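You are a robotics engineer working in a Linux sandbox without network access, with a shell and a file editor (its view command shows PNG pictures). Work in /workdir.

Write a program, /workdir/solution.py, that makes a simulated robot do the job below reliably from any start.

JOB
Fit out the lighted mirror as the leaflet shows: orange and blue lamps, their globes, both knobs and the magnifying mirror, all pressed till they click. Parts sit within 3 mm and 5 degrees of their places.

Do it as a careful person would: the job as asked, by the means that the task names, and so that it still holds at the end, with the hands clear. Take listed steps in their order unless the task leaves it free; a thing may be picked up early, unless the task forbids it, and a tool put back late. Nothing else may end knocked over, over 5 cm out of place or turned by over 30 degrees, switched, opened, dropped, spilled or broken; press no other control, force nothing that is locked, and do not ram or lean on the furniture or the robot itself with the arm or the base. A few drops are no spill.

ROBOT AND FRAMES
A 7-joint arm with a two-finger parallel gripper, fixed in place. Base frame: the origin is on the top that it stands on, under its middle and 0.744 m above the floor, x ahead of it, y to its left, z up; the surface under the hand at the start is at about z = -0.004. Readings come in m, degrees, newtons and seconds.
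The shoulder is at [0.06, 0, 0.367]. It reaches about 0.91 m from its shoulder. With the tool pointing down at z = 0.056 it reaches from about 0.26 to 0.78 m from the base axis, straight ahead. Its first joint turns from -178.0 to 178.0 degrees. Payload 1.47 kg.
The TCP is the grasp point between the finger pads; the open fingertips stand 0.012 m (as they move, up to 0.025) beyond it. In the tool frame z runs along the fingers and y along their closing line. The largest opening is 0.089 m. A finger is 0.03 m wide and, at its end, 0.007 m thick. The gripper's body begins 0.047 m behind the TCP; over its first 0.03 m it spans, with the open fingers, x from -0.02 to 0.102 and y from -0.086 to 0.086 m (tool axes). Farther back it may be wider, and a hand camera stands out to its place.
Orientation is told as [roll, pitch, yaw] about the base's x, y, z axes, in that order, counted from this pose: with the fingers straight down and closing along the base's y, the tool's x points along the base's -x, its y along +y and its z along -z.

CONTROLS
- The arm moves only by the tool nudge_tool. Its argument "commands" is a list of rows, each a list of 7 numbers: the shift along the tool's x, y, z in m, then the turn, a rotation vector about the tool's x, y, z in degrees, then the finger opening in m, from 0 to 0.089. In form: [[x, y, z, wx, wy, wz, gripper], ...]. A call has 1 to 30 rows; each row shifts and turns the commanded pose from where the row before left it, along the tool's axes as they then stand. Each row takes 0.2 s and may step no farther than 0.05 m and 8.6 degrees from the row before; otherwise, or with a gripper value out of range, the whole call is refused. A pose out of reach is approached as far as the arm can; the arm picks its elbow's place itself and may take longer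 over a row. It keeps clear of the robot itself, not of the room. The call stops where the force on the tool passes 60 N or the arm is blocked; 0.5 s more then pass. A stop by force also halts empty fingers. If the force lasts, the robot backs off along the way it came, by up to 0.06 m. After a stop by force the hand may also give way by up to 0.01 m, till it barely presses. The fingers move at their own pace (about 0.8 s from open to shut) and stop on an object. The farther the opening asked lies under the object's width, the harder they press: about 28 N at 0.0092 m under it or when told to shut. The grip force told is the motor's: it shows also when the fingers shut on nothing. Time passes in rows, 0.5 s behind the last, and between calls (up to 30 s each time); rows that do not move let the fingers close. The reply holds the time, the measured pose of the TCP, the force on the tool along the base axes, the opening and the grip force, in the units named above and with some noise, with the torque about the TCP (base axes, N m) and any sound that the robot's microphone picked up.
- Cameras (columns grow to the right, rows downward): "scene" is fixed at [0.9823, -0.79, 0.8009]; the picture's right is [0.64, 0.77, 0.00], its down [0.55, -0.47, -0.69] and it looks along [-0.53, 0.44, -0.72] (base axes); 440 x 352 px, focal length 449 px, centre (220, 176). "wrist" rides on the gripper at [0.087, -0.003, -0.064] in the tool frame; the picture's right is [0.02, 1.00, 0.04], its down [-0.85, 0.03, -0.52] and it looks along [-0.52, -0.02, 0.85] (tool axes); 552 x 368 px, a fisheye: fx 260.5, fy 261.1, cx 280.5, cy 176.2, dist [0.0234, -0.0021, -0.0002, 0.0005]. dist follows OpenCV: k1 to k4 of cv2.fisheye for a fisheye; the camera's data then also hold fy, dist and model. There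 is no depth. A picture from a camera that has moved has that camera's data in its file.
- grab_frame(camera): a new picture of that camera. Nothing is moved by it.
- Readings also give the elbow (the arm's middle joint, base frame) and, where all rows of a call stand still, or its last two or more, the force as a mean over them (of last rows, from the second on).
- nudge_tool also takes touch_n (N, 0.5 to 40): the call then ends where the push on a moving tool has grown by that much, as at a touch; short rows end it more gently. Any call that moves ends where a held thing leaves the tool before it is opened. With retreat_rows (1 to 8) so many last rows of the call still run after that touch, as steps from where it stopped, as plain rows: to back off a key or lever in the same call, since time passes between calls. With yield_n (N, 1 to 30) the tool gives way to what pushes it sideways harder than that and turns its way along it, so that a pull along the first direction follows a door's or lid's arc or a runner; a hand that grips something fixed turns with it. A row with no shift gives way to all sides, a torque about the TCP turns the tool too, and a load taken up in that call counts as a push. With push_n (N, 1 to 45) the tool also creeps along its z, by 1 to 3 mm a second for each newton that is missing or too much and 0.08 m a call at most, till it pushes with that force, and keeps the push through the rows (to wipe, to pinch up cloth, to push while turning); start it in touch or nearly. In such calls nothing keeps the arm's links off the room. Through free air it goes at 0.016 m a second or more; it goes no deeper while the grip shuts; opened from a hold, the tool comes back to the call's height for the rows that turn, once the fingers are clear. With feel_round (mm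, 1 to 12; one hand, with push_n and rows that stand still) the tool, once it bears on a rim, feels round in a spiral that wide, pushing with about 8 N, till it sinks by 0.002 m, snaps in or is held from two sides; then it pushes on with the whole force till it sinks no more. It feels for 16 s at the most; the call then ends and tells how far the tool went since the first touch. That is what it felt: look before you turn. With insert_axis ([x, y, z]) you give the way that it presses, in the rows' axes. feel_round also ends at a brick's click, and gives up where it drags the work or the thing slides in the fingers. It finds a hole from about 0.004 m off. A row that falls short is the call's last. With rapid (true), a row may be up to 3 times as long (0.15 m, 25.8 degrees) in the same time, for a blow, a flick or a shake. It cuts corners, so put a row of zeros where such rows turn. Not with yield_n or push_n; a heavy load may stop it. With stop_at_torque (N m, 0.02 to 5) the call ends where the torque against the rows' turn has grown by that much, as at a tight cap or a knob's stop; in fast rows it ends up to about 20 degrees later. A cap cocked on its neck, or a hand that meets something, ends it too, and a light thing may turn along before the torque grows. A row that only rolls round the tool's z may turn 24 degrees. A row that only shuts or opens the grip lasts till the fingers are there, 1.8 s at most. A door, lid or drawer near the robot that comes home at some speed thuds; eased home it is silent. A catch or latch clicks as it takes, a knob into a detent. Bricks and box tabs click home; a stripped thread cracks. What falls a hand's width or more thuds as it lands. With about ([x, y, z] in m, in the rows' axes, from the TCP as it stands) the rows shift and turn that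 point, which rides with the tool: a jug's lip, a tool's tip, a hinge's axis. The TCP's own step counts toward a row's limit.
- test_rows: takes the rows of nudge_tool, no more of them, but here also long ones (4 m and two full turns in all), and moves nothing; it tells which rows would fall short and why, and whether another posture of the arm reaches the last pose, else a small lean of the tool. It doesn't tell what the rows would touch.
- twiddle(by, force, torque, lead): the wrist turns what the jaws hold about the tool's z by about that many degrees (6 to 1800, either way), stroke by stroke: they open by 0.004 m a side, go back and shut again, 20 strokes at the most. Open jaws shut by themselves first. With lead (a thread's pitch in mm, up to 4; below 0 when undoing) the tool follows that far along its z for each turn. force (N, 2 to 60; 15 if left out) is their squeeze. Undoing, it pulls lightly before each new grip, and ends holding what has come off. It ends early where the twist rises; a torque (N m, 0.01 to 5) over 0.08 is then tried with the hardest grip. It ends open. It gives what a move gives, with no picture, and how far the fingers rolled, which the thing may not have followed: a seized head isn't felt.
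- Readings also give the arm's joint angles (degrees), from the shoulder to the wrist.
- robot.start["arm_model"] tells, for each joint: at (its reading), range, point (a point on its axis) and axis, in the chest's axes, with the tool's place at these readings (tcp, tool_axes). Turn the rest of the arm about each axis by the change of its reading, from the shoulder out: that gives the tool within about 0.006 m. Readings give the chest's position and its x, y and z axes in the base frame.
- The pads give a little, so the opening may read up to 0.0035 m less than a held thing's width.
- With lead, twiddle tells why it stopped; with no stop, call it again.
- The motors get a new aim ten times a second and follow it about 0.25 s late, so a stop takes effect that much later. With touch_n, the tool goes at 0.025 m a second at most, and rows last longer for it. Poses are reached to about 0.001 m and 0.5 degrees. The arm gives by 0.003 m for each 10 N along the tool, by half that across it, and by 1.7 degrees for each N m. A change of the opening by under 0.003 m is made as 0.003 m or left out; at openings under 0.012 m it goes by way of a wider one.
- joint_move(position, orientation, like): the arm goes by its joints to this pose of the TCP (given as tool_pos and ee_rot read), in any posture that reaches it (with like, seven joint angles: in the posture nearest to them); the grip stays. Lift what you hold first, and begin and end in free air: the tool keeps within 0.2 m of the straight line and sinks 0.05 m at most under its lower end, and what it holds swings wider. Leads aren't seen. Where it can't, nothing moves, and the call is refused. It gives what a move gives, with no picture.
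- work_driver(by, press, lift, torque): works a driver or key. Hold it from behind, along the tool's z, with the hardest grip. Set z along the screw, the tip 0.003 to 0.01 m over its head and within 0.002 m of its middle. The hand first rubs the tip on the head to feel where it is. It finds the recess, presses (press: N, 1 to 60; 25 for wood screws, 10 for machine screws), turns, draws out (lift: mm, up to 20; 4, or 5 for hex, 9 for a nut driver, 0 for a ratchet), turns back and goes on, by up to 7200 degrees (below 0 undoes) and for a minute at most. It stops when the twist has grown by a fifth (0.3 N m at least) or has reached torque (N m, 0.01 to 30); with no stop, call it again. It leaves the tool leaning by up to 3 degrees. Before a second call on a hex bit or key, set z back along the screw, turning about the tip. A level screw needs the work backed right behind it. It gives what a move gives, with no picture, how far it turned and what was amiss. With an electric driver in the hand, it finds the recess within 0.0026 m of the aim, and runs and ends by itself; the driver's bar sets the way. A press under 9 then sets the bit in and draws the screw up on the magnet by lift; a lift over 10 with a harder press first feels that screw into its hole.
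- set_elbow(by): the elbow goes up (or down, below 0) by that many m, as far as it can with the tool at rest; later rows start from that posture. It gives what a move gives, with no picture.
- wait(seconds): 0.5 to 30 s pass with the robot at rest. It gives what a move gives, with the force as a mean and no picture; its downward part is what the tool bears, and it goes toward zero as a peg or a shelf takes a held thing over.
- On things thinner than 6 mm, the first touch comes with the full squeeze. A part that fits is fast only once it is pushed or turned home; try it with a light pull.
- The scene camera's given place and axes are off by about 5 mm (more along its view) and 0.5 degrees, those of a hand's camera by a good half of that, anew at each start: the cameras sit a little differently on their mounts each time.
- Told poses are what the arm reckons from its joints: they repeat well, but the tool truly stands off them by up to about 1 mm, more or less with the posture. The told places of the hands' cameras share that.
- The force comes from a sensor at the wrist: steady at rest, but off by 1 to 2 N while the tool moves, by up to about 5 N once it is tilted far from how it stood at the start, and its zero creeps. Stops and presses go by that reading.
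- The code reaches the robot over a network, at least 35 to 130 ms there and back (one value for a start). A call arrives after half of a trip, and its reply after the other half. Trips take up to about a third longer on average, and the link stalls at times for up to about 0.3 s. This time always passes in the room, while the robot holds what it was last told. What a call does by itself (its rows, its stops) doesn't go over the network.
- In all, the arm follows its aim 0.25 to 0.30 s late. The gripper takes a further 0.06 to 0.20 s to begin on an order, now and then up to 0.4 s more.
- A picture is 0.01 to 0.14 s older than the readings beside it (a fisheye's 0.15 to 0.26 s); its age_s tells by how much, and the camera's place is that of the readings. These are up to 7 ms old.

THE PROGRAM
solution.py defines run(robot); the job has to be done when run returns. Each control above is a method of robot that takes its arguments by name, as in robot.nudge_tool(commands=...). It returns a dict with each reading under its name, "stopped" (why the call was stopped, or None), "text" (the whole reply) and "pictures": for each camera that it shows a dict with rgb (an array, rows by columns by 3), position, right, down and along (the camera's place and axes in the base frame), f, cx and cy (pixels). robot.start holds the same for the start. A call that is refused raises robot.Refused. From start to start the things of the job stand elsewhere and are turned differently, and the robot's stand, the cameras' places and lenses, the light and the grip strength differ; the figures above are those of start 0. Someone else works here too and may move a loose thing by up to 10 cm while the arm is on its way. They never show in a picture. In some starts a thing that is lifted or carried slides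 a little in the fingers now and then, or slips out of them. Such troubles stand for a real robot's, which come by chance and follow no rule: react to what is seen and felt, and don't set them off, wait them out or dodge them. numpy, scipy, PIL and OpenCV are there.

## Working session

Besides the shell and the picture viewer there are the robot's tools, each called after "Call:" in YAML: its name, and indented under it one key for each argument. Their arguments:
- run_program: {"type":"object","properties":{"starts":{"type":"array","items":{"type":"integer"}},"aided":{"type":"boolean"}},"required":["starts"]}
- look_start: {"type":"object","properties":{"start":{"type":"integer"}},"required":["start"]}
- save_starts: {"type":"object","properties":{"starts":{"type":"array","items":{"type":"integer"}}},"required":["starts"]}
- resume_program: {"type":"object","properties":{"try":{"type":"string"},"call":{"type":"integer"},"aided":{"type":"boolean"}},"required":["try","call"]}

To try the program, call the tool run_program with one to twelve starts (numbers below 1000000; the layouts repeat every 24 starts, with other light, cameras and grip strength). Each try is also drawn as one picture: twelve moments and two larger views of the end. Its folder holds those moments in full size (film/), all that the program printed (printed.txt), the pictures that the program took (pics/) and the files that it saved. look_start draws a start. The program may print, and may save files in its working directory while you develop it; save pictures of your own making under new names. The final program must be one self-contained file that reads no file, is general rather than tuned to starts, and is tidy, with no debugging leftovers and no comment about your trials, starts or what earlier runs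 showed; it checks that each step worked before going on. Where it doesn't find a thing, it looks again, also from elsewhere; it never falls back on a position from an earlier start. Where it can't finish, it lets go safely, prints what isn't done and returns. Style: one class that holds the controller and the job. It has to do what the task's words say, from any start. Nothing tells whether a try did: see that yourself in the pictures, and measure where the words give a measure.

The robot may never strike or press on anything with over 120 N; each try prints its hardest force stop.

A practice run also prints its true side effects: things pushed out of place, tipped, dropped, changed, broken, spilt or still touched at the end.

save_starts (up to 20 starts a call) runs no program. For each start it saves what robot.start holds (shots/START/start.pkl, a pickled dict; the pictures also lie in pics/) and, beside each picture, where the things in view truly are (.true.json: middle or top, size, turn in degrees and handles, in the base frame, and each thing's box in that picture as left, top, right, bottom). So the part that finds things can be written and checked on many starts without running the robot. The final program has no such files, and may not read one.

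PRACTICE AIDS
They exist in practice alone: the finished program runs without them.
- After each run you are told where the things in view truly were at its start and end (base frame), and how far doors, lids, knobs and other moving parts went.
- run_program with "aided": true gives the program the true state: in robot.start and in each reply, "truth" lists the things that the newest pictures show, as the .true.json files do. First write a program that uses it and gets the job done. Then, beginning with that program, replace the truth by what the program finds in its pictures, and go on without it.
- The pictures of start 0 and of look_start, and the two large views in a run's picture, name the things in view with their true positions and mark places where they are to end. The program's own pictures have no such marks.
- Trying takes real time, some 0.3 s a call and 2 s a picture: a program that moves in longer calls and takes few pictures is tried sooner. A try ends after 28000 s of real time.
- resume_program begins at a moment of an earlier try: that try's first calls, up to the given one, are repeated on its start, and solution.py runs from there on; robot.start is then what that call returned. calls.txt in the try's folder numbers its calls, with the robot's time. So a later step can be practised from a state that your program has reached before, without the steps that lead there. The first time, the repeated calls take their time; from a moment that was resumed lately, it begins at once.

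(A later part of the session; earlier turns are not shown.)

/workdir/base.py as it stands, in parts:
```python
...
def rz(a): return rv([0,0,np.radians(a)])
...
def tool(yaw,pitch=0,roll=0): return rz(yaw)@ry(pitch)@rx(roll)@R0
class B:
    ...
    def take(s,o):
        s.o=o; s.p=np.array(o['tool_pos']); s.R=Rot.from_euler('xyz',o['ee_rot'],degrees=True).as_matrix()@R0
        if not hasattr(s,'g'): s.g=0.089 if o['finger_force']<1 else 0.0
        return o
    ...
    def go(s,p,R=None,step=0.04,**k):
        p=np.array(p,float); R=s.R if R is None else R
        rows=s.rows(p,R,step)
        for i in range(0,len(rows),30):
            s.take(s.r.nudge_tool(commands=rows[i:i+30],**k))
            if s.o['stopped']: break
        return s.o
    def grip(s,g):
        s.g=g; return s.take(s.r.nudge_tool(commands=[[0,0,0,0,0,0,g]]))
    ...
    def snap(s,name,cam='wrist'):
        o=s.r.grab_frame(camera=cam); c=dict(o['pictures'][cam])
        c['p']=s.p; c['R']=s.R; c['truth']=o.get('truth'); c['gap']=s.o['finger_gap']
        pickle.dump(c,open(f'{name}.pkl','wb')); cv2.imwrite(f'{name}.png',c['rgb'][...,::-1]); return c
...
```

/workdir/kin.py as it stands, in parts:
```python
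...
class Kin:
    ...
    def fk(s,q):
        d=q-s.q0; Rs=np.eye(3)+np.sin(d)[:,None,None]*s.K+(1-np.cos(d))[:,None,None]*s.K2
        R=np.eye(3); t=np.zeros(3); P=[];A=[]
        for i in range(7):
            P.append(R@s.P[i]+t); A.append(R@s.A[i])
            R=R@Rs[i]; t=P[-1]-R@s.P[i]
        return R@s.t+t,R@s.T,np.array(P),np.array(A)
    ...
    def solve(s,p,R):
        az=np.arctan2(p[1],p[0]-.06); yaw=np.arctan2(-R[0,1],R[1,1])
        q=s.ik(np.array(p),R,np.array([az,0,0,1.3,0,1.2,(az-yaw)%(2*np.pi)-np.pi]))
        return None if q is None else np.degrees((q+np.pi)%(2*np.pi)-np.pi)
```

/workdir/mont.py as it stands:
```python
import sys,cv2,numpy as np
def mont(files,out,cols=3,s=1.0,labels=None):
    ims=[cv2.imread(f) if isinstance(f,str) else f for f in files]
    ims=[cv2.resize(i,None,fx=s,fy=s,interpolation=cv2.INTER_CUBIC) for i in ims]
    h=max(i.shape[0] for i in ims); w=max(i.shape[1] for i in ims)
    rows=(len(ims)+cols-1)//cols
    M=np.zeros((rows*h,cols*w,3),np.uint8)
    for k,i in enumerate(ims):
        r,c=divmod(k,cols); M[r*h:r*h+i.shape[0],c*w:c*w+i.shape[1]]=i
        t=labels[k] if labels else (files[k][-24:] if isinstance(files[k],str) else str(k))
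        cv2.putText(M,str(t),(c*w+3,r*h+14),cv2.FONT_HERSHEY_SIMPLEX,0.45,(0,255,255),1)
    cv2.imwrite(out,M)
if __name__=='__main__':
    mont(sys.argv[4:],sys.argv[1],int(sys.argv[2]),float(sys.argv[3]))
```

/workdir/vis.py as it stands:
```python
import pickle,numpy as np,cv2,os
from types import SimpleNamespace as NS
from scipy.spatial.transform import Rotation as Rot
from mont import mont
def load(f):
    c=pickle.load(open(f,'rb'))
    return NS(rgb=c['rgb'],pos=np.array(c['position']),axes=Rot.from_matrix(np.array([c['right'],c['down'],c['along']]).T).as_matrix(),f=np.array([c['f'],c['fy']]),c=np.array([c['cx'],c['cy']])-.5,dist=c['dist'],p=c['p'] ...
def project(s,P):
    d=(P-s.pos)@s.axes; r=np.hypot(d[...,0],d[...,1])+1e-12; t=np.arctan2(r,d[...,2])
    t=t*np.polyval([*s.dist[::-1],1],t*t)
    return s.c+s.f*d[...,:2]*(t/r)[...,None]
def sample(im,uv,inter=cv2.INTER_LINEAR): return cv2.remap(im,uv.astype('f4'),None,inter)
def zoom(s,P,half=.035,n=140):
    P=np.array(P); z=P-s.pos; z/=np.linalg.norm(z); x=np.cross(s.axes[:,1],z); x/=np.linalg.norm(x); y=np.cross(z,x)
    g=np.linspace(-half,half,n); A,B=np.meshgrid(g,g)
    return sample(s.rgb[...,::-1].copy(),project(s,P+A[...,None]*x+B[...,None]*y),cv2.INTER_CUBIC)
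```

Call:
resume_program:
  try: "012_start0"
  call: 139

```text
start 0: the program ran to its end; ended at 252 s after 45 calls; force stops 0; side effects: none; picture: runs/013_start0/film.png
truly, at the start (base frame, m): mirror frame middle [0.489, -0.277, 0.022], turned 97.0 degrees; warm lamp middle [0.4, 0.088, 0.003], turned 161.0 degrees; lamp globe middle [0.641, -0.569, 0.025], turned -23.0 degrees; cool lamp middle [0.348, 0.087, 0.003], turned 11.0 degrees; lamp globe middle [0.642, -0.51, 0.025], turned -94.0 degrees; warm lamp middle [0.469, -0.111, 0.011], turned 85.0 degrees; lamp globe middle [0.354, -0.654, 0.014], turned 177.0 degrees; cool lamp middle [0.389, 0.06, 0.003], turned 104.0 degrees; lamp globe middle [0.398, -0.478, 0.025], turned 18.0 degrees; cool lamp middle [0.516, -0.094, 0.011], turned 179.0 degrees; lamp globe middle [0.228, -0.569, 0.017], turned 171.0 degrees; warm lamp middle [0.584, 0.034, 0.011], turned 84.0 degrees; lamp globe middle [0.483, -0.486, 0.025], turned -150.0 degrees; cool lamp middle [0.457, 0.1, 0.003], turned 141.0 degrees; lamp globe middle [0.327, -0.226, 0.025], turned 118.0 degrees; warm lamp middle [0.419, 0.011, 0.011], turned 148.0 degrees
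truly, at the end (base frame, m): mirror frame middle [0.492, -0.279, 0.022], turned 97.0 degrees; warm lamp middle [0.4, 0.088, 0.003], turned 161.0 degrees; lamp globe middle [0.642, -0.569, 0.025], turned -23.0 degrees; cool lamp middle [0.348, 0.087, 0.003], turned 11.0 degrees; lamp globe middle [0.644, -0.511, 0.025], turned -95.0 degrees; warm lamp middle [0.471, -0.112, 0.011], turned 85.0 degrees; lamp globe middle [0.354, -0.654, 0.014], turned 177.0 degrees; cool lamp middle [0.389, 0.06, 0.003], turned 104.0 degrees; lamp globe middle [0.399, -0.478, 0.025], turned 18.0 degrees; cool lamp middle [0.517, -0.095, 0.011], turned 179.0 degrees; lamp globe middle [0.228, -0.569, 0.017], turned 171.0 degrees; warm lamp middle [0.586, 0.033, 0.011], turned 84.0 degrees; lamp globe middle [0.522, -0.167, 0.052], turned -159.0 degrees; cool lamp middle [0.457, 0.1, 0.003], turned 141.0 degrees; lamp globe middle [0.329, -0.226, 0.025], turned 118.0 degrees; warm lamp middle [0.523, -0.167, 0.047], turned -79.0 degrees
['stopped', 'text', 'clock', 'tool_pos', 'ee_rot', 'ft_force', 'torque', 'finger_gap', 'finger_force', 'joint angles', 'elbow', "joints allow a turn about the tool's z of", 'chest position', 'chest axes', 'pictures', 'arm_model']
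touch 204.1 [ 519.  -166.9   97.9] [0.3, 0.0, 0.8] 0.0 []
step 205.4 [ 519.4 -167.    97.9] [0.7, -0.2, 2.7] 0.0 []
step 206.7 [ 519.3 -167.2   97.9] [-0.6, 1.1, 6.4] 0.0 []
step 207.9 [ 519.4 -167.3   97.8] [-1.6, 0.3, 8.5] 0.0 []
step 209.2 [ 519.4 -167.3   97.8] [-1.6, 1.2, 11.7] 0.0 []
step 210.4 [ 519.4 -167.3   97.8] [-2.6, 1.6, 13.9] 0.0 []
step 211.7 [ 519.5 -167.3   97.8] [-4.7, 2.4, 18.5] 0.0 []
step 213.0 [ 519.5 -167.3   97.8] [-4.1, 1.7, 19.6] 0.0 []
step 214.2 [ 519.9 -167.2   97.9] [-6.3, 2.4, 23.9] 0.0 []
step 215.5 [ 519.9 -167.3   97.9] [-7.4, 2.9, 26.2] 0.0 []
step 216.8 [ 520.  -167.3   97.9] [-7.9, 2.6, 29.5] 0.0 []
step 218.0 [ 520.1 -167.3   97.9] [-7.9, 3.9, 31.3] 0.0 []
step 219.3 [ 520.1 -167.3   97.9] [-8.2, 3.5, 34.6] 0.0 []
step 220.6 [ 520.2 -167.4   97.8] [-9.2, 3.9, 37.0] 0.0 []
step 221.9 [ 520.3 -167.4   97.8] [-11.4, 4.8, 41.2] 0.0 []
step 223.2 [ 520.4 -167.4   97.8] [-10.8, 4.1, 42.5] 0.0 []
step 224.4 [ 520.4 -167.4   97.6] [-12.8, 4.8, 46.9] 0.0 []
touch 231.8 [ 582.1 -286.3   71.4] [0.4, -0.2, 0.9] 0.0 []
step 233.1 [ 582.1 -286.4   71.3] [-0.2, 0.3, 2.8] 0.0 []
step 234.4 [ 582.2 -286.4   71.2] [-2.2, 1.4, 6.8] 0.0 []
step 235.6 [ 582.1 -286.4   71.2] [-1.5, 0.7, 7.5] 0.0 []
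step 236.9 [ 582.2 -286.4   71.1] [-3.4, 1.7, 11.2] 0.0 []
step 238.2 [ 582.2 -286.5   71. ] [-3.7, 2.9, 13.0] 0.0 []
step 239.4 [ 582.2 -286.4   71. ] [-2.8, 2.3, 13.9] 0.0 []
step 240.7 [ 582.2 -286.5   70.9] [-4.8, 3.3, 17.6] 0.0 []
step 242.0 [ 582.3 -286.5   70.9] [-5.9, 3.9, 19.5] 0.0 []
step 243.3 [ 582.3 -286.3   70.8] [-6.3, 3.9, 22.4] 0.0 []
step 244.5 [ 582.4 -286.4   70.7] [-7.2, 4.4, 24.2] 0.0 []
step 245.8 [ 582.5 -286.5   70.7] [-9.3, 5.7, 28.0] 0.0 []
step 247.1 [ 582.5 -286.5   70.7] [-8.6, 5.1, 28.8] 0.0 []
step 248.4 [ 582.7 -286.6   70.6] [-10.6, 6.1, 32.5] 0.0 []
step 249.6 [ 582.7 -286.6   70.6] [-9.4, 6.2, 33.3] 0.0 []
step 250.9 [ 582.5 -286.7   69.7] [-11.0, 7.1, 35.5] 0.0 ['heard: snap']
```

```bash
cd /workdir && ls v | head -50; python3 mont.py v/a.png 2 1.5 runs/005_start0/a{7,8,9,10}.png; grep -n "touch\|feel\|HEARD" runs/011_start0/printed.txt | cut -c1-330 | sed -n 12,26p
```

```text
a.png
b.png
```

View /workdir/v/a.png

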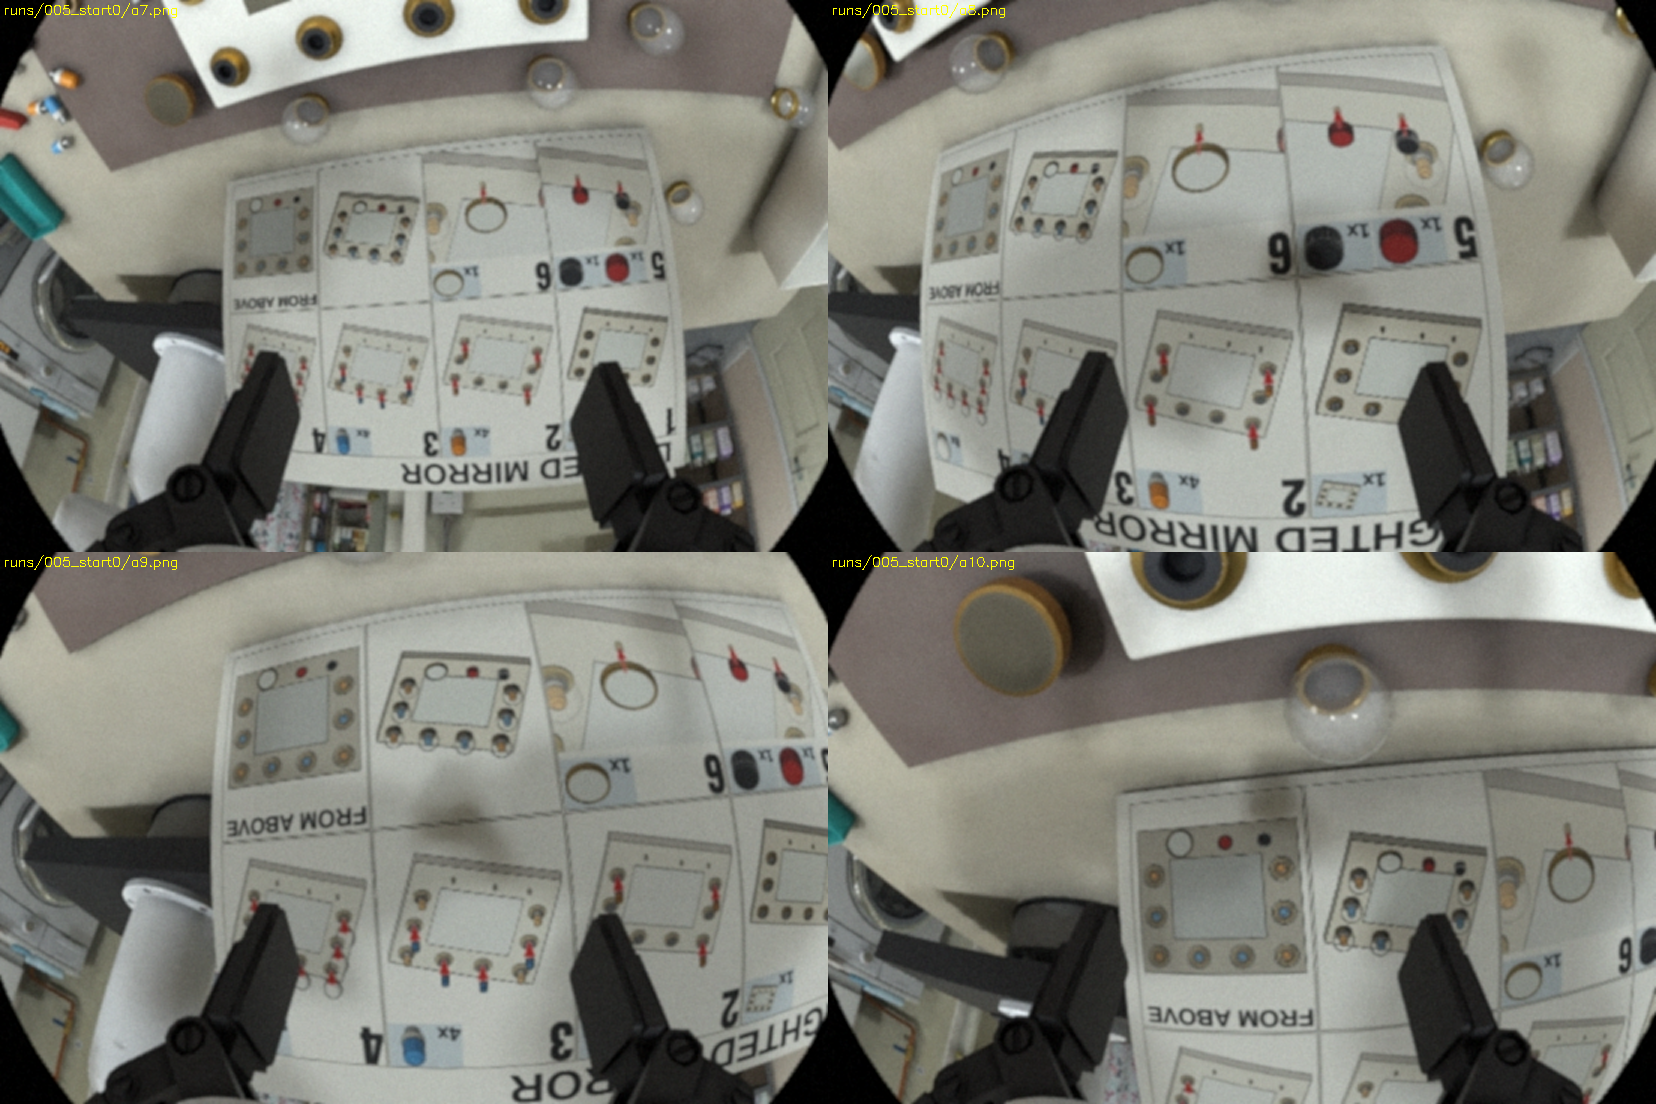

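```bash
cd /workdir && tail -2 runs/013_start0/calls.txt; grep -v "^step\|^pull" runs/011_start0/printed.txt | cut -c1-260 | sed -n 14,34p; cat kin.py base.py > solution.py; cat >> solution.py <<'EOF'
def run(robot):
    b=B(robot); UP=np.array([0,0,1.])
    KN=('clock','tool_pos','ee_rot','ft_force','torque','finger_gap','finger_force','joint angles','elbow','joints allow','chest','mean')
    def L(t=''): print(t,(b.p*1000).round(1),b.o['ft_force'],b.o['finger_gap'],[l[:130] for l in b.o['text'].split('\n') if not l.startswith(KN) and 'as much as was asked' not in l])
    R=tool(180,0)
    b.go(b.p+.05*UP,R); b.grip(.055)
    def step(d,n=1): b.take(robot.nudge_tool(commands=[[*map(float,b.R.T@d),0,0,0,b.g]]*n+[[0]*6+[b.g]]*2))
    T=np.array([.5212,-.1668,.031+.035])
    b.go(T+.06*UP,R); b.snap('g0'); b.go(T,R); b.grip(0); L('grip')
    for i in range(4):
        step(.0015*UP); L('pull')
        if b.o['ft_force'][2]<-6: break
    b.go(T+.002*UP,R); c=b.p.copy()
    for ax in np.eye(3)[:2]:
        e=[]
        for sg in (1,-1):
            b.go(c+sg*.005*ax,R,step=.0005,touch_n=2.5); L('side'); e.append(b.p@ax); b.go(c,R)
        c=c+ax*(np.mean(e)-c@ax); b.go(c,R)
    b.go(c-.006*UP,R,step=.001,touch_n=3); L('down'); b.snap('g1')
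    def press(c):
        b.grip(.05); b.go(c+.045*UP,R); b.grip(0); b.go(c+.015*UP,R,step=.002,touch_n=3); L('touch')
        rad=np.array([c[0],c[1],0]); rad/=np.linalg.norm(rad)
        for i in range(12):
            step(-.003*UP-.0012*rad); L('step')
            if b.o['ft_force'][2]>52 or b.o.get('heard'): break
        b.go(c+.06*UP,R)
    press(c); b.snap('g2')
    b.grip(.055); c[2]=.066; b.go(c,R); b.grip(0)
    b.go(c+.05*UP,R,touch_n=6); L('lift')
    if b.o['stopped']: return
    v=rz(97)@[0,1,0]; c=c+.0673*v*1.0
    b.go(c+.05*UP,R); b.go(c+.016*UP,R); b.snap('g3'); b.go(c-.006*UP,R,step=.001,touch_n=3); L('down'); press(c); b.snap('g4')
EOF
```

```text
183 252.0 s nudge_tool
184 252.2 s grab_frame
feel 70.8 [-0.1  0.5 -2.1] [-0.2, -0.5, 3.7] 0.0135 28.3 ['mean force: [-2.73, -1.33, 11.23]', 'the tool went since the first touch: [0.0002, -0.0019, -0.0092]', 'heard: snap', 'stopped in row 5: it sank and bears again, or is held from two sides; the commande
push 72.4 [ 0.3  0.4 -8.4] [-10.5, 2.6, 31.5] 0.0135 28.0 ['mean force: [-9.15, 2.21, 26.77]']
open 74.3 [ 0.2  0.4 -8.5] [-0.7, 0.0, 2.7] 0.0255 0.2 ['mean force: [-0.91, -0.09, 3.02]']
grip 84.0 [ -36.2 -320.8  -26.2] [-0.2, -0.3, 0.5] 0.0367 28.0 ['mean force: [-0.19, -0.33, 0.47]']
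(3, 0) 93.4 [-2.4 -0.7  7.6] [0.0, -0.1, 0.5] 0.0367 27.7 []
(-3, 0) 97.2 [ 2.5 -0.9  7.7] [0.0, 0.0, 0.4] 0.0367 27.7 []
(2, 0) 101.7 [-1.4  0.5  7.2] [0.6, -0.1, 0.0] 0.0367 27.9 []
(-2, 0) 105.7 [ 1.4 -0.1  7.2] [0.1, -0.5, 0.4] 0.0367 27.0 []
(1, 0) 109.9 [-1.  -0.1  4.7] [2.2, 0.4, 0.1] 0.0367 27.6 []
(-1, 0) 114.1 [ 0.4 -0.2  3.1] [0.4, -0.3, 0.1] 0.0367 27.0 []
touch 118.4 [-1.6  0.2  6.6] [0.8, 0.0, 1.0] 0.0367 26.9 []
feel 136.2 [ 2.4 -0.2 -0.6] [2.8, 3.3, 8.8] 0.036 25.4 ['mean force: [0.35, 0.36, 7.86]', 'the tool went since the first touch: [0.0033, 0.0001, -0.001]']
push 138.0 [ 4.4 -0.2 -8.3] [-6.5, 7.7, 32.3] 0.0352 24.1 ['mean force: [-5.67, 6.69, 28.76]']
open 139.8 [ 3.9 -0.2 -8.5] [0.3, -0.1, 0.3] 0.0473 0.2 ['mean force: [0.23, -0.01, 0.62]']
grip 149.3 [ -6.4 266.7 -35.3] [0.3, 0.0, 0.5] 0.0232 28.4 ['mean force: [0.25, 0.01, 0.33]']
(3, 0) 157.9 [-2.9 -0.1 10.3] [0.1, -0.3, 0.7] 0.0232 27.4 []
(-3, 0) 161.9 [3.6 0.4 8.8] [0.3, 0.2, 0.3] 0.0232 28.1 []
(2, 0) 165.4 [-1.6  0.1 10.4] [0.5, -0.2, 0.5] 0.0232 28.0 []
(-2, 0) 169.4 [2.7 0.3 9. ] [0.4, -0.2, 0.8] 0.0232 28.2 []
(1, 0) 173.2 [-0.4  0.  10.4] [0.3, 0.3, 1.0] 0.0232 28.0 []
(-1, 0) 177.0 [2.  0.3 9.9] [0.6, 0.4, 0.4] 0.0232 27.8 []
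```

Call:
resume_program:
  try: "012_start0"
  call: 139

```text
start 0: the program ran to its end; ended at 273 s after 59 calls; force stops 0; side effects: the hand isn't clear of vanity globe5; picture: runs/014_start0/film.png
truly, at the start (base frame, m): mirror frame middle [0.489, -0.277, 0.022], turned 97.0 degrees; warm lamp middle [0.4, 0.088, 0.003], turned 161.0 degrees; lamp globe middle [0.641, -0.569, 0.025], turned -23.0 degrees; cool lamp middle [0.348, 0.087, 0.003], turned 11.0 degrees; lamp globe middle [0.642, -0.51, 0.025], turned -94.0 degrees; warm lamp middle [0.469, -0.111, 0.011], turned 85.0 degrees; lamp globe middle [0.354, -0.654, 0.014], turned 177.0 degrees; cool lamp middle [0.389, 0.06, 0.003], turned 104.0 degrees; lamp globe middle [0.398, -0.478, 0.025], turned 18.0 degrees; cool lamp middle [0.516, -0.094, 0.011], turned 179.0 degrees; lamp globe middle [0.228, -0.569, 0.017], turned 171.0 degrees; warm lamp middle [0.584, 0.034, 0.011], turned 84.0 degrees; lamp globe middle [0.483, -0.486, 0.025], turned -150.0 degrees; cool lamp middle [0.457, 0.1, 0.003], turned 141.0 degrees; lamp globe middle [0.327, -0.226, 0.025], turned 118.0 degrees; warm lamp middle [0.419, 0.011, 0.011], turned 148.0 degrees
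truly, at the end (base frame, m): mirror frame middle [0.49, -0.278, 0.022], turned 97.0 degrees; warm lamp middle [0.4, 0.088, 0.003], turned 161.0 degrees; lamp globe middle [0.641, -0.569, 0.025], turned -23.0 degrees; cool lamp middle [0.348, 0.087, 0.003], turned 11.0 degrees; lamp globe middle [0.643, -0.51, 0.025], turned -95.0 degrees; warm lamp middle [0.47, -0.111, 0.011], turned 85.0 degrees; lamp globe middle [0.354, -0.654, 0.014], turned 177.0 degrees; cool lamp middle [0.389, 0.06, 0.003], turned 104.0 degrees; lamp globe middle [0.399, -0.478, 0.025], turned 18.0 degrees; cool lamp middle [0.517, -0.095, 0.011], turned 179.0 degrees; lamp globe middle [0.228, -0.569, 0.017], turned 171.0 degrees; warm lamp middle [0.585, 0.034, 0.011], turned 84.0 degrees; lamp globe middle [0.453, -0.174, 0.052], turned -158.0 degrees; cool lamp middle [0.457, 0.1, 0.003], turned 141.0 degrees; lamp globe middle [0.328, -0.226, 0.025], turned 118.0 degrees; warm lamp middle [0.521, -0.166, 0.047], turned -79.0 degrees
grip [ 520.6 -166.9   65. ] [0.0, 0.1, 0.1] 0.0355 []
pull [ 520.3 -166.8   67. ] [0.4, -0.1, -0.2] 0.0355 []
pull [ 520.4 -166.7   67.6] [0.4, -0.1, -0.1] 0.0355 []
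pull [ 520.4 -166.5   69.6] [0.5, -0.1, -0.1] 0.0355 []
pull [ 520.4 -166.8   70.5] [0.5, 0.1, 0.0] 0.0355 []
side [ 521.8 -166.6   67.8] [-0.5, 0.3, 0.0] 0.0355 []
side [ 520.3 -166.5   69.2] [0.7, 0.0, 0.1] 0.0355 []
side [ 521.1 -165.4   69.1] [0.3, -1.1, 0.1] 0.0355 []
side [ 520.9 -167.9   69. ] [0.3, 0.8, 0.2] 0.0355 []
down [ 521.6 -165.4   64.8] [0.2, -0.3, 0.4] 0.0355 []
touch [ 521.2 -167.2   98. ] [0.1, 0.1, 0.3] 0.0 []
step [ 521.1 -167.    98. ] [0.4, 0.1, 5.4] 0.0 []
step [ 521.2 -167.1   98. ] [-0.2, 0.1, 10.3] 0.0 []
step [ 521.1 -167.1   97.9] [-1.7, 0.1, 15.7] 0.0 []
step [ 521.1 -167.1   97.9] [-2.2, 1.0, 20.9] 0.0 []
step [ 521.1 -167.1   97.8] [-3.6, 1.1, 26.2] 0.0 []
step [ 521.1 -167.1   97.8] [-4.0, 2.2, 31.5] 0.0 []
step [ 521.  -167.1   97.8] [-4.2, 1.3, 36.1] 0.0 []
step [ 521.  -167.1   97.8] [-4.8, 2.3, 41.3] 0.0 []
step [ 521.  -167.1   97.7] [-6.5, 2.4, 46.8] 0.0 []
step [ 521.  -167.1   97.7] [-7.0, 3.5, 52.1] 0.0 []
lift [ 520.8 -166.6  116.3] [0.2, 0.2, 0.0] 0.0355 []
down [ 454.  -174.5   66.8] [-0.1, -0.3, 0.8] 0.0355 []
touch [ 454.4 -174.7   99.4] [-0.1, -0.4, 0.7] 0.0 []
step [ 454.6 -174.8   99.3] [-0.7, -0.4, 5.8] 0.0 []
step [ 454.8 -175.2   99.2] [-1.4, 0.5, 11.8] 0.0 []
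step [ 454.8 -175.2   99.1] [-2.3, 0.5, 17.3] 0.0 []
step [ 455.  -175.4   98.9] [-3.5, 0.7, 23.4] 0.0 []
step [ 455.4 -175.9   98.7] [-3.1, 1.4, 28.5] 0.0 []
step [ 454.5 -175.2   97.9] [-4.9, 2.3, 33.9] 0.0 ['heard: snap']
```

```bash
cd /workdir && cat kin.py base.py > solution.py; cat >> solution.py <<'EOF'
def run(robot):
    b=B(robot); UP=np.array([0,0,1.])
    KN=('clock','tool_pos','ee_rot','ft_force','torque','finger_gap','finger_force','joint angles','elbow','joints allow','chest','mean')
    def L(t=''): print(t,(b.p*1000).round(1),b.o['ft_force'],b.o['finger_gap'],[l[:130] for l in b.o['text'].split('\n') if not l.startswith(KN) and 'as much as was asked' not in l])
    R=tool(180,0)
    b.go(b.p+.05*UP,R); b.grip(.055)
    T=np.array([.5212,-.1668,.031+.035]); v=rz(97)@[0,1,0]
    b.go(T+.06*UP,R); b.go(T,R); b.grip(0); L('grip')
    def probe(c,offs,R):
        b.go(b.p+.04*UP); b.go(c+.04*UP,R)
        for o in offs:
            p=c+np.r_[o,0]/1000
            b.go(p+.014*UP,R); b.go(p-.006*UP,R,step=.001,touch_n=4); L(o)
            b.go(b.p+.015*UP,R,touch_n=6)
            if b.o['stopped']: L('held')
    offs=[(0,0),(.7,0),(-.7,0),(0,.7),(0,-.7)]
    probe(T,offs,R); probe(T,offs[:2],tool(200,0))
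    print('empty'); probe(T+.0673*v,offs,R); probe(T+.0673*v,offs[:2],tool(200,0))
    print('other empty'); u=rz(97)@[1,0,0]
    probe(T-.212*u,offs[:3],R)
EOF
```

```text
(no output)
```

Call:
resume_program:
  try: "012_start0"
  call: 139

```text
start 0: the program ran to its end; ended at 313 s after 66 calls; force stops 0; side effects: vanity globe5 is still touched; picture: runs/015_start0/film.png
truly, at the start (base frame, m): mirror frame middle [0.489, -0.277, 0.022], turned 97.0 degrees; warm lamp middle [0.4, 0.088, 0.003], turned 161.0 degrees; lamp globe middle [0.641, -0.569, 0.025], turned -23.0 degrees; cool lamp middle [0.348, 0.087, 0.003], turned 11.0 degrees; lamp globe middle [0.642, -0.51, 0.025], turned -94.0 degrees; warm lamp middle [0.469, -0.111, 0.011], turned 85.0 degrees; lamp globe middle [0.354, -0.654, 0.014], turned 177.0 degrees; cool lamp middle [0.389, 0.06, 0.003], turned 104.0 degrees; lamp globe middle [0.398, -0.478, 0.025], turned 18.0 degrees; cool lamp middle [0.516, -0.094, 0.011], turned 179.0 degrees; lamp globe middle [0.228, -0.569, 0.017], turned 171.0 degrees; warm lamp middle [0.584, 0.034, 0.011], turned 84.0 degrees; lamp globe middle [0.483, -0.486, 0.025], turned -150.0 degrees; cool lamp middle [0.457, 0.1, 0.003], turned 141.0 degrees; lamp globe middle [0.327, -0.226, 0.025], turned 118.0 degrees; warm lamp middle [0.419, 0.011, 0.011], turned 148.0 degrees
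truly, at the end (base frame, m): mirror frame middle [0.49, -0.277, 0.022], turned 97.0 degrees; warm lamp middle [0.4, 0.088, 0.003], turned 161.0 degrees; lamp globe middle [0.641, -0.569, 0.025], turned -23.0 degrees; cool lamp middle [0.348, 0.087, 0.003], turned 11.0 degrees; lamp globe middle [0.643, -0.51, 0.025], turned -95.0 degrees; warm lamp middle [0.47, -0.111, 0.011], turned 85.0 degrees; lamp globe middle [0.354, -0.654, 0.014], turned 177.0 degrees; cool lamp middle [0.389, 0.06, 0.003], turned 104.0 degrees; lamp globe middle [0.399, -0.478, 0.025], turned 18.0 degrees; cool lamp middle [0.517, -0.095, 0.011], turned 179.0 degrees; lamp globe middle [0.228, -0.569, 0.017], turned 171.0 degrees; warm lamp middle [0.585, 0.034, 0.011], turned 84.0 degrees; lamp globe middle [0.546, -0.377, 0.071], turned -158.0 degrees; cool lamp middle [0.457, 0.1, 0.003], turned 141.0 degrees; lamp globe middle [0.328, -0.226, 0.025], turned 118.0 degrees; warm lamp middle [0.521, -0.166, 0.047], turned -79.0 degrees
grip [ 520.7 -166.5   64.6] [0.1, 0.1, 0.5] 0.0355 []
(0, 0) [ 521.6 -166.7   65. ] [-0.2, -0.1, 0.8] 0.0355 []
(0.7, 0) [ 522.2 -166.8   72.2] [-0.3, -0.2, 0.8] 0.0355 []
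(-0.7, 0) [ 521.6 -166.9   64.8] [0.3, 0.1, 0.5] 0.0355 []
(0, 0.7) [ 520.6 -166.6   64.9] [0.1, 0.2, 0.7] 0.0355 []
(0, -0.7) [ 521.5 -167.5   64.7] [-0.3, 0.0, 0.6] 0.0355 []
(0, 0) [ 521.6 -166.7   64.8] [-0.1, 0.1, 0.5] 0.0355 []
(0.7, 0) [ 522.  -165.9   64.7] [-0.3, 0.0, 0.5] 0.0355 []
empty
(0, 0) [ 453.7 -175.    66.1] [-0.1, 0.3, 0.4] 0.0355 []
(0.7, 0) [ 455.6 -174.9   72.6] [0.0, 0.1, 0.6] 0.0355 []
(-0.7, 0) [ 453.3 -174.8   66.1] [0.3, 0.1, 0.4] 0.0355 []
(0, 0.7) [ 454.  -174.7   65.9] [-0.1, -0.1, 0.3] 0.0355 []
(0, -0.7) [ 454.4 -176.4   72. ] [-0.2, 0.2, 0.3] 0.0355 []
(0, 0) [ 454.3 -174.9   71.5] [-0.2, 0.3, 0.4] 0.0355 []
(0.7, 0) [ 454.9 -174.5   71.7] [-0.1, 0.4, 0.4] 0.0355 []
other empty
(0, 0) [ 547.4 -377.    72.5] [0.2, -0.3, 0.7] 0.0355 []
(0.7, 0) [ 547.4 -378.2   71.8] [-1.4, -1.2, 0.9] 0.0355 []
(-0.7, 0) [ 546.2 -378.8   67.6] [1.2, -0.8, -0.1] 0.0355 []
```

```bash
cd /workdir && cat kin.py base.py > solution.py; cat >> solution.py <<'EOF'
def run(robot):
    b=B(robot); k=Kin(robot.start); UP=np.array([0,0,1.])
    KN=('clock','tool_pos','ee_rot','ft_force','torque','finger_gap','finger_force','joint angles','elbow','joints allow','chest','mean')
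    def L(t=''): print(t,(b.p*1000).round(1),b.o['ft_force'],b.o['finger_gap'],[l[:130] for l in b.o['text'].split('\n') if not l.startswith(KN) and 'as much as was asked' not in l])
    def jm(p,R,q=None,d=0):
        q=k.solve(p,R) if q is None else q
        try: b.jm(p,R,q)
        except robot.Refused as e:
            print('refused',e)
            qm=(q+b.o['joint angles'])/2; jm(*k.fk(np.radians(qm))[:2],qm,d+1); jm(p,R,q,d+1)
    def pick(p,R,g):
        jm(p+.1*UP,R); b.grip(g); b.go(p+.01*UP,R); b.go(p,R,step=.003,touch_n=4); b.grip(0); L('grip'); b.go(b.p+.1*UP)
    def step(d,n=1): b.take(robot.nudge_tool(commands=[[*map(float,b.R.T@d),0,0,0,b.g]]*n+[[0]*6+[b.g]]*2))
    R=tool(180,0); v=rz(97)@[0,1,0]
    S7=np.array([.5191,-.1665,0]); S6=S7+.0673*v
    def probe(S,t):
        p=S+.065*UP
        b.go(p+.05*UP,R); b.go(p+.014*UP,R); b.go(p-.006*UP,R,step=.001,touch_n=4); L(t); b.go(b.p+.05*UP,R)
    def press(S,z):
        c=S+(z+.0243)*UP
        b.go(c+.03*UP,R); b.grip(0); b.go(c-.005*UP,R,step=.002,touch_n=3); L('touch')
        rad=S/np.linalg.norm(S)
        for i in range(12):
            step(-.003*UP-.0016*rad); L('step')
            if b.o['ft_force'][2]>45 or b.o.get('heard'): break
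        b.go(c+.05*UP,R)
    G=np.array([.4833,-.4865,.038])
    def back(): b.go(G+.1*UP,R); b.go(G+.001*UP,R,step=.02); b.grip(.055); b.go(G+.1*UP,R)
    pick(G,R,.055); probe(S7,'7 empty'); probe(S6,'6 empty'); back()
    R1=tool(238,50); a=np.array([np.cos(np.radians(238)),np.sin(np.radians(238)),0]); c=np.array([.419,.011,.0112])
    p=c+.0105*a-.0067*UP-R1@[-.015,0,.025]; ref=R1.T@(c-.0177*a-p); pick(p,R1,.03)
    R2=tool(90,-40); p=S6+.031*UP-R2@ref; jm(p+.06*UP,R2); b.go(p+.014*UP,R2); b.go(p-.003*UP,R2,step=.001,touch_n=5); L('lamp'); b.grip(.028); b.go(b.p+.08*UP)
    pick(G,R,.055); probe(S6,'6 loose lamp'); back()
    b.go(S6+.14*UP,R); press(S6,.065)
    pick(G,R,.055); probe(S7,'7 empty'); probe(S6,'6 snapped lamp')
    b.go(S6+.075*UP,R); b.go(S6+.06*UP,R,step=.001,touch_n=4); b.grip(.05); b.go(b.p+.06*UP); press(S6,.074)
EOF
```

```text
(no output)
```

Call:
run_program:
  starts: [0]
  aided: true

```text
start 0: the program ran to its end; ended at 145 s after 87 calls; force stops 0; side effects: none; picture: runs/016_start0/film.png
truly, at the start (base frame, m): mirror frame middle [0.489, -0.277, 0.022], turned 97.0 degrees; warm lamp middle [0.4, 0.088, 0.003], turned 161.0 degrees; lamp globe middle [0.641, -0.569, 0.025], turned -23.0 degrees; cool lamp middle [0.348, 0.087, 0.003], turned 11.0 degrees; lamp globe middle [0.642, -0.51, 0.025], turned -94.0 degrees; warm lamp middle [0.469, -0.111, 0.011], turned 85.0 degrees; lamp globe middle [0.354, -0.654, 0.014], turned 177.0 degrees; cool lamp middle [0.389, 0.06, 0.003], turned 104.0 degrees; lamp globe middle [0.398, -0.478, 0.025], turned 18.0 degrees; cool lamp middle [0.516, -0.094, 0.011], turned 179.0 degrees; lamp globe middle [0.228, -0.569, 0.017], turned 171.0 degrees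; warm lamp middle [0.584, 0.034, 0.011], turned 84.0 degrees; lamp globe middle [0.483, -0.486, 0.025], turned -150.0 degrees; cool lamp middle [0.457, 0.1, 0.003], turned 141.0 degrees; lamp globe middle [0.327, -0.226, 0.025], turned 118.0 degrees; warm lamp middle [0.419, 0.011, 0.011], turned 148.0 degrees
truly, at the end (base frame, m): mirror frame middle [0.489, -0.278, 0.022], turned 97.0 degrees; warm lamp middle [0.4, 0.088, 0.003], turned 161.0 degrees; lamp globe middle [0.641, -0.569, 0.025], turned -23.0 degrees; cool lamp middle [0.348, 0.087, 0.003], turned 11.0 degrees; lamp globe middle [0.642, -0.51, 0.025], turned -94.0 degrees; warm lamp middle [0.469, -0.111, 0.011], turned 85.0 degrees; lamp globe middle [0.354, -0.654, 0.014], turned 177.0 degrees; cool lamp middle [0.389, 0.06, 0.003], turned 104.0 degrees; lamp globe middle [0.398, -0.478, 0.025], turned 18.0 degrees; cool lamp middle [0.516, -0.094, 0.011], turned 179.0 degrees; lamp globe middle [0.228, -0.569, 0.017], turned 171.0 degrees; warm lamp middle [0.584, 0.034, 0.011], turned 84.0 degrees; lamp globe middle [0.451, -0.174, 0.052], turned -155.0 degrees; cool lamp middle [0.457, 0.1, 0.003], turned 141.0 degrees; lamp globe middle [0.327, -0.226, 0.025], turned 118.0 degrees; warm lamp middle [0.451, -0.174, 0.047], turned -72.0 degrees
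grip [ 483.3 -487.    38.5] [-0.2, -0.4, 0.4] 0.0367 []
7 empty [ 519.7 -166.4   67.2] [0.0, 0.2, 0.5] 0.0367 []
6 empty [ 452.3 -174.5   67.2] [0.0, -0.2, 0.4] 0.0367 []
grip [408.6  -5.5  32.2] [-1.0, 0.2, 1.5] 0.014 []
refused it found no way there; nothing moved
lamp [ 452.5 -195.4   75.3] [-1.5, -0.3, 2.5] 0.014 []
grip [ 482.6 -487.1   39.2] [0.4, -0.2, 0.3] 0.0367 []
6 loose lamp [ 452.4 -174.8   73.1] [0.0, 0.0, 0.3] 0.0365 []
touch [ 452.3 -174.9   88.8] [0.0, 0.0, 0.5] 0.0 []
step [ 452.6 -174.9   88.7] [-0.2, -0.9, 5.6] 0.0 []
step [ 452.5 -174.9   88.6] [-0.6, 0.3, 11.6] 0.0 []
step [ 452.4 -174.8   88.6] [0.4, 0.6, 16.5] 0.0 []
step [ 452.4 -174.8   88.5] [-1.0, 0.8, 22.7] 0.0 []
step [ 452.3 -174.7   88.4] [-1.5, 0.2, 28.1] 0.0 []
step [ 452.2 -174.7   88.4] [-2.4, 1.8, 34.2] 0.0 []
step [ 452.1 -174.7   88.3] [-1.7, 2.0, 39.2] 0.0 []
step [ 452.1 -174.7   88.3] [-2.2, 1.8, 43.1] 0.0 []
step [ 452.  -174.7   88.3] [-1.2, 2.2, 48.2] 0.0 []
grip [ 483.  -487.    39.2] [0.1, 0.1, 0.5] 0.0365 []
7 empty [ 519.5 -166.1   68.5] [0.6, 0.2, 0.8] 0.0365 []
6 snapped lamp [ 452.2 -175.    68.1] [0.3, 0.0, 0.6] 0.036 []
touch [ 453.  -175.2   99.3] [0.1, -0.1, 0.4] 0.0 []
step [ 452.6 -174.7   99.2] [0.4, -0.8, 5.3] 0.0 []
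step [ 452.6 -174.7   99.1] [-0.1, -0.2, 11.3] 0.0 []
step [ 452.3 -174.9   98.9] [0.7, 0.2, 16.5] 0.0 []
step [ 452.4 -175.1   98.9] [-0.1, 0.2, 22.0] 0.0 []
step [ 452.4 -174.9   98.8] [-0.4, -0.2, 27.2] 0.0 []
step [ 452.  -174.8   97.9] [-0.4, 0.8, 30.7] 0.0 ['heard: snap']
```

```bash
cd /workdir && cat kin.py base.py > solution.py; cat >> solution.py <<'EOF'
def run(robot):
    b=B(robot); k=Kin(robot.start); UP=np.array([0,0,1.])
    KN=('clock','tool_pos','ee_rot','ft_force','torque','finger_gap','finger_force','joint angles','elbow','joints allow','chest','mean')
    def L(t=''): print(t,(b.p*1000).round(1),b.o['ft_force'],b.o['finger_gap'],[l[:130] for l in b.o['text'].split('\n') if not l.startswith(KN) and 'as much as was asked' not in l])
    def jm(p,R,q=None,d=0):
        q=k.solve(p,R) if q is None else q
        try: b.jm(p,R,q)
        except robot.Refused as e:
            print('refused',e)
            qm=(q+b.o['joint angles'])/2; jm(*k.fk(np.radians(qm))[:2],qm,d+1); jm(p,R,q,d+1)
    def pick(p,R,g):
        jm(p+.1*UP,R); b.grip(g); b.go(p+.01*UP,R); b.go(p,R,step=.003,touch_n=4); b.grip(0); L('grip'); b.go(b.p+.1*UP)
    def step(d,n=1): b.take(robot.nudge_tool(commands=[[*map(float,b.R.T@d),0,0,0,b.g]]*n+[[0]*6+[b.g]]*2))
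    R=tool(180,0); v=rz(97)@[0,1,0]
    S7=np.array([.5198,-.1668,0]); S6=S7+.0673*v
    def probe(S,t):
        p=S+.065*UP
        b.go(p+.07*UP,R); b.go(p+.014*UP,R); b.go(p-.006*UP,R,step=.001,touch_n=6); L(t); b.go(b.p+.07*UP,R)
    def press(S,z):
        c=S+(z+.0243)*UP
        b.go(c+.03*UP,R); b.grip(0); b.go(c-.005*UP,R,step=.002,touch_n=3); L('touch')
        rad=S/np.linalg.norm(S)
        for i in range(12):
            step(-.003*UP-.0016*rad)
            if b.o['ft_force'][2]>45 or b.o.get('heard'): break
        L('pressed'); b.go(c+.05*UP,R)
    b.go(b.p); b.grip(.028); b.go(b.p+.08*UP)
    def back(): b.go(G+.1*UP,R); b.go(G+.001*UP,R,step=.02); b.grip(.055); b.go(G+.1*UP,R)
    for G in ([.4833,-.4865,.038],[.3985,-.478,.038],[.6425,-.510,.038]):
        G=np.array(G); pick(G,R,.055); probe(S6,'6 empty'); probe(S7,'7 lamp'); back()
    yaw=51
    R1=tool(yaw+180,50); a=rz(yaw+180)[:,0]; c=np.array([.457,.100,.0032])
    jm(c+[0,0,.15],R); robot.wait(seconds=.5); b.snap('cool')
EOF
```

```text
(no output)
```

Call:
resume_program:
  try: "012_start0"
  call: 20

```text
start 0: the program crashed; ended at 103 s after 40 calls; force stops 0; side effects: none; picture: runs/017_start0/film.png
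truly, at the start (base frame, m): mirror frame middle [0.489, -0.277, 0.022], turned 97.0 degrees; warm lamp middle [0.4, 0.088, 0.003], turned 161.0 degrees; lamp globe middle [0.641, -0.569, 0.025], turned -23.0 degrees; cool lamp middle [0.348, 0.087, 0.003], turned 11.0 degrees; lamp globe middle [0.642, -0.51, 0.025], turned -94.0 degrees; warm lamp middle [0.469, -0.111, 0.011], turned 85.0 degrees; lamp globe middle [0.354, -0.654, 0.014], turned 177.0 degrees; cool lamp middle [0.389, 0.06, 0.003], turned 104.0 degrees; lamp globe middle [0.398, -0.478, 0.025], turned 18.0 degrees; cool lamp middle [0.516, -0.094, 0.011], turned 179.0 degrees; lamp globe middle [0.228, -0.569, 0.017], turned 171.0 degrees; warm lamp middle [0.584, 0.034, 0.011], turned 84.0 degrees; lamp globe middle [0.483, -0.486, 0.025], turned -150.0 degrees; cool lamp middle [0.457, 0.1, 0.003], turned 141.0 degrees; lamp globe middle [0.327, -0.226, 0.025], turned 118.0 degrees; warm lamp middle [0.419, 0.011, 0.011], turned 148.0 degrees
truly, at the end (base frame, m): mirror frame middle [0.489, -0.277, 0.022], turned 97.0 degrees; warm lamp middle [0.4, 0.088, 0.003], turned 161.0 degrees; lamp globe middle [0.641, -0.569, 0.025], turned -23.0 degrees; cool lamp middle [0.348, 0.087, 0.003], turned 11.0 degrees; lamp globe middle [0.643, -0.51, 0.025], turned -94.0 degrees; warm lamp middle [0.469, -0.111, 0.011], turned 85.0 degrees; lamp globe middle [0.354, -0.654, 0.014], turned 177.0 degrees; cool lamp middle [0.389, 0.06, 0.003], turned 104.0 degrees; lamp globe middle [0.399, -0.477, 0.025], turned 21.0 degrees; cool lamp middle [0.516, -0.094, 0.011], turned 179.0 degrees; lamp globe middle [0.228, -0.569, 0.017], turned 171.0 degrees; warm lamp middle [0.584, 0.034, 0.011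], turned 84.0 degrees; lamp globe middle [0.482, -0.486, 0.025], turned -153.0 degrees; cool lamp middle [0.457, 0.1, 0.003], turned 141.0 degrees; lamp globe middle [0.328, -0.226, 0.025], turned 118.0 degrees; warm lamp middle [0.519, -0.166, 0.047], turned -79.0 degrees
grip [ 482.8 -485.3   36.2] [0.2, -0.3, 0.4] 0.0367 []
6 empty [ 453.4 -174.9   65.6] [-0.5, -0.2, 1.3] 0.0365 []
7 lamp [ 518.5 -167.2   72.2] [-0.2, -0.1, 0.7] 0.0365 []
grip [ 398.  -477.4   37.9] [0.4, 0.0, 0.6] 0.036 []
6 empty [ 453.2 -175.6   72.1] [-0.6, 0.1, 1.0] 0.036 []
7 lamp [ 520.6 -166.6   65.2] [0.3, -0.3, 0.7] 0.036 []
refused it found no way there; nothing moved
Traceback (most recent call last):
  File "solution.py", line 85, in jm
    try: b.jm(p,R,q)
         ~~~~^^^^^^^
  File "solution.py", line 71, in jm
    return s.take(s.r.joint_move(position=[float(x) for x in p],orientation=[float(x) for x in e],**k))
                  ~~~~~~~~~~~~~~^^^^^^^^^^^^^^^^^^^^^^^^^^^^^^^^^^^^^^^^^^^^^^^^^^^^^^^^^^^^^^^^^^^^^^
Refused: it found no way there; nothing moved

During handling of the above exception, another exception occurred:

Traceback (most recent call last):
  File "solution.py", line 108, in run
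    G=np.array(G); pick(G,R,.055); probe(S6,'6 empty'); probe(S7,'7 lamp'); back()
                   ~~~~^^^^^^^^^^
  File "solution.py", line 90, in pick
    jm(p+.1*UP,R); b.grip(g); b.go(p+.01*UP,R); b.go(p,R,step=.003,touch_n=4); b.grip(0); L('grip'); b.go(b.p+.1*UP)
    ~~^^^^^^^^^^^
  File "solution.py", line 88, in jm
    qm=(q+b.o['joint angles'])/2; jm(*k.fk(np.radians(qm))[:2],qm,d+1); jm(p,R,q,d+1)
        ~^~~~~~~~~~~~~~~~~~~~
TypeError: unsupported operand type(s) for +: 'NoneType' and 'list'
```

View /workdir/runs/017_start0/cool.png

```text
The path /workdir/runs/017_start0/cool.png does not exist. Please provide a valid path.
```

```bash
cd /workdir && python3 -c "
from vis import *
s=load('runs/008_start0/s00.pkl')
for d in (51,231):
    a=np.array([np.cos(np.radians(d)),np.sin(np.radians(d)),0]); print(d,sample(s.rgb,project(s,(np.array([.457,.1,.004])+.009*a)[None,None])))
"
python3 - <<'EOF'
s=open('/workdir/solution.py').read()
i=s.index("    def back():")
s=s[:i]+'''    def put(G,S):
        pick(np.array(G),R,.055); p=S+.065*UP
        b.go(p+.07*UP,R); b.go(p+.014*UP,R); b.go(p-.006*UP,R,step=.001,touch_n=6); L('down'); b.grip(.05); b.go(b.p+.07*UP,R); press(S,.074)
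    put([.3985,-.478,.038],S7)
    yaw=231
    R1=tool(yaw,50); a=rz(yaw)[:,0]; c=np.array([.457,.100,.0032])
    p=c+.0105*a-.0067*UP-R1@[-.015,0,.025]; ref=R1.T@(c-.0177*a-p); pick(p,R1,.03)
    R2=tool(90,-40); p=S6+.031*UP-R2@ref; jm(p+.1*UP,R2); b.go(p+.014*UP,R2); b.snap('cool'); b.go(p-.003*UP,R2,step=.001,touch_n=5); L('lamp'); b.grip(.028); b.go(b.p+.08*UP)
    jm(S6+.14*UP,R); press(S6,.065)
    put([.4833,-.4865,.038],S6)
'''
open('/workdir/solution.py','w').write(s)
EOF
```

```text
51 [[[100 161 207]]]
231 [[[211 219 217]]]
```

```bash
cd /workdir && sed -i 's/yaw=231/yaw=51/' solution.py
```

```text
(no output)
```

Call:
resume_program:
  try: "012_start0"
  call: 20

```text
start 0: the program ran to its end; ended at 161 s after 79 calls; force stops 0; side effects: none; picture: runs/018_start0/film.png
truly, at the start (base frame, m): mirror frame middle [0.489, -0.277, 0.022], turned 97.0 degrees; warm lamp middle [0.4, 0.088, 0.003], turned 161.0 degrees; lamp globe middle [0.641, -0.569, 0.025], turned -23.0 degrees; cool lamp middle [0.348, 0.087, 0.003], turned 11.0 degrees; lamp globe middle [0.642, -0.51, 0.025], turned -94.0 degrees; warm lamp middle [0.469, -0.111, 0.011], turned 85.0 degrees; lamp globe middle [0.354, -0.654, 0.014], turned 177.0 degrees; cool lamp middle [0.389, 0.06, 0.003], turned 104.0 degrees; lamp globe middle [0.398, -0.478, 0.025], turned 18.0 degrees; cool lamp middle [0.516, -0.094, 0.011], turned 179.0 degrees; lamp globe middle [0.228, -0.569, 0.017], turned 171.0 degrees; warm lamp middle [0.584, 0.034, 0.011], turned 84.0 degrees; lamp globe middle [0.483, -0.486, 0.025], turned -150.0 degrees; cool lamp middle [0.457, 0.1, 0.003], turned 141.0 degrees; lamp globe middle [0.327, -0.226, 0.025], turned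 118.0 degrees; warm lamp middle [0.419, 0.011, 0.011], turned 148.0 degrees
truly, at the end (base frame, m): mirror frame middle [0.489, -0.278, 0.022], turned 97.0 degrees; warm lamp middle [0.4, 0.088, 0.003], turned 161.0 degrees; lamp globe middle [0.641, -0.569, 0.025], turned -23.0 degrees; cool lamp middle [0.348, 0.087, 0.003], turned 11.0 degrees; lamp globe middle [0.643, -0.51, 0.025], turned -94.0 degrees; warm lamp middle [0.469, -0.111, 0.011], turned 85.0 degrees; lamp globe middle [0.354, -0.654, 0.014], turned 177.0 degrees; cool lamp middle [0.389, 0.06, 0.003], turned 104.0 degrees; lamp globe middle [0.519, -0.166, 0.052], turned 20.0 degrees; cool lamp middle [0.516, -0.094, 0.011], turned 179.0 degrees; lamp globe middle [0.228, -0.569, 0.017], turned 171.0 degrees; warm lamp middle [0.584, 0.034, 0.011], turned 84.0 degrees; lamp globe middle [0.452, -0.174, 0.052], turned -153.0 degrees; cool lamp middle [0.407, -0.179, 0.036], turned -29.0 degrees; lamp globe middle [0.328, -0.226, 0.025], turned 118.0 degrees; warm lamp middle [0.52, -0.166, 0.047], turned -79.0 degrees
grip [ 399.2 -477.2   38.6] [-0.4, 0.2, 2.8] 0.036 []
down [ 520.9 -167.    65.7] [0.1, -0.3, 0.7] 0.036 []
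touch [ 520.8 -166.3   97.9] [0.0, -0.3, 0.9] 0.0 []
pressed [ 520.  -166.7   97.7] [-1.5, 1.1, 48.6] 0.0 []
grip [469.9 115.4  24.2] [1.0, -2.1, 0.1] 0.0145 []
lamp [ 452.8 -195.9   77.1] [-0.7, -0.4, 3.0] 0.014 []
touch [ 452.6 -175.6   84.8] [-0.3, -0.1, 0.5] 0.0 []
pressed [ 441.6 -170.7   63.3] [-1.1, 1.7, 28.2] 0.0 []
grip [ 483.7 -486.3   38.1] [0.3, 0.1, 0.6] 0.0367 []
down [ 453.3 -175.1   67.2] [-0.5, 0.2, 0.7] 0.0367 []
touch [ 453.  -175.2   99.4] [-0.1, -0.3, 0.8] 0.0 []
pressed [ 452.3 -174.5   97.7] [-0.9, 0.4, 34.7] 0.0 ['heard: snap']
```

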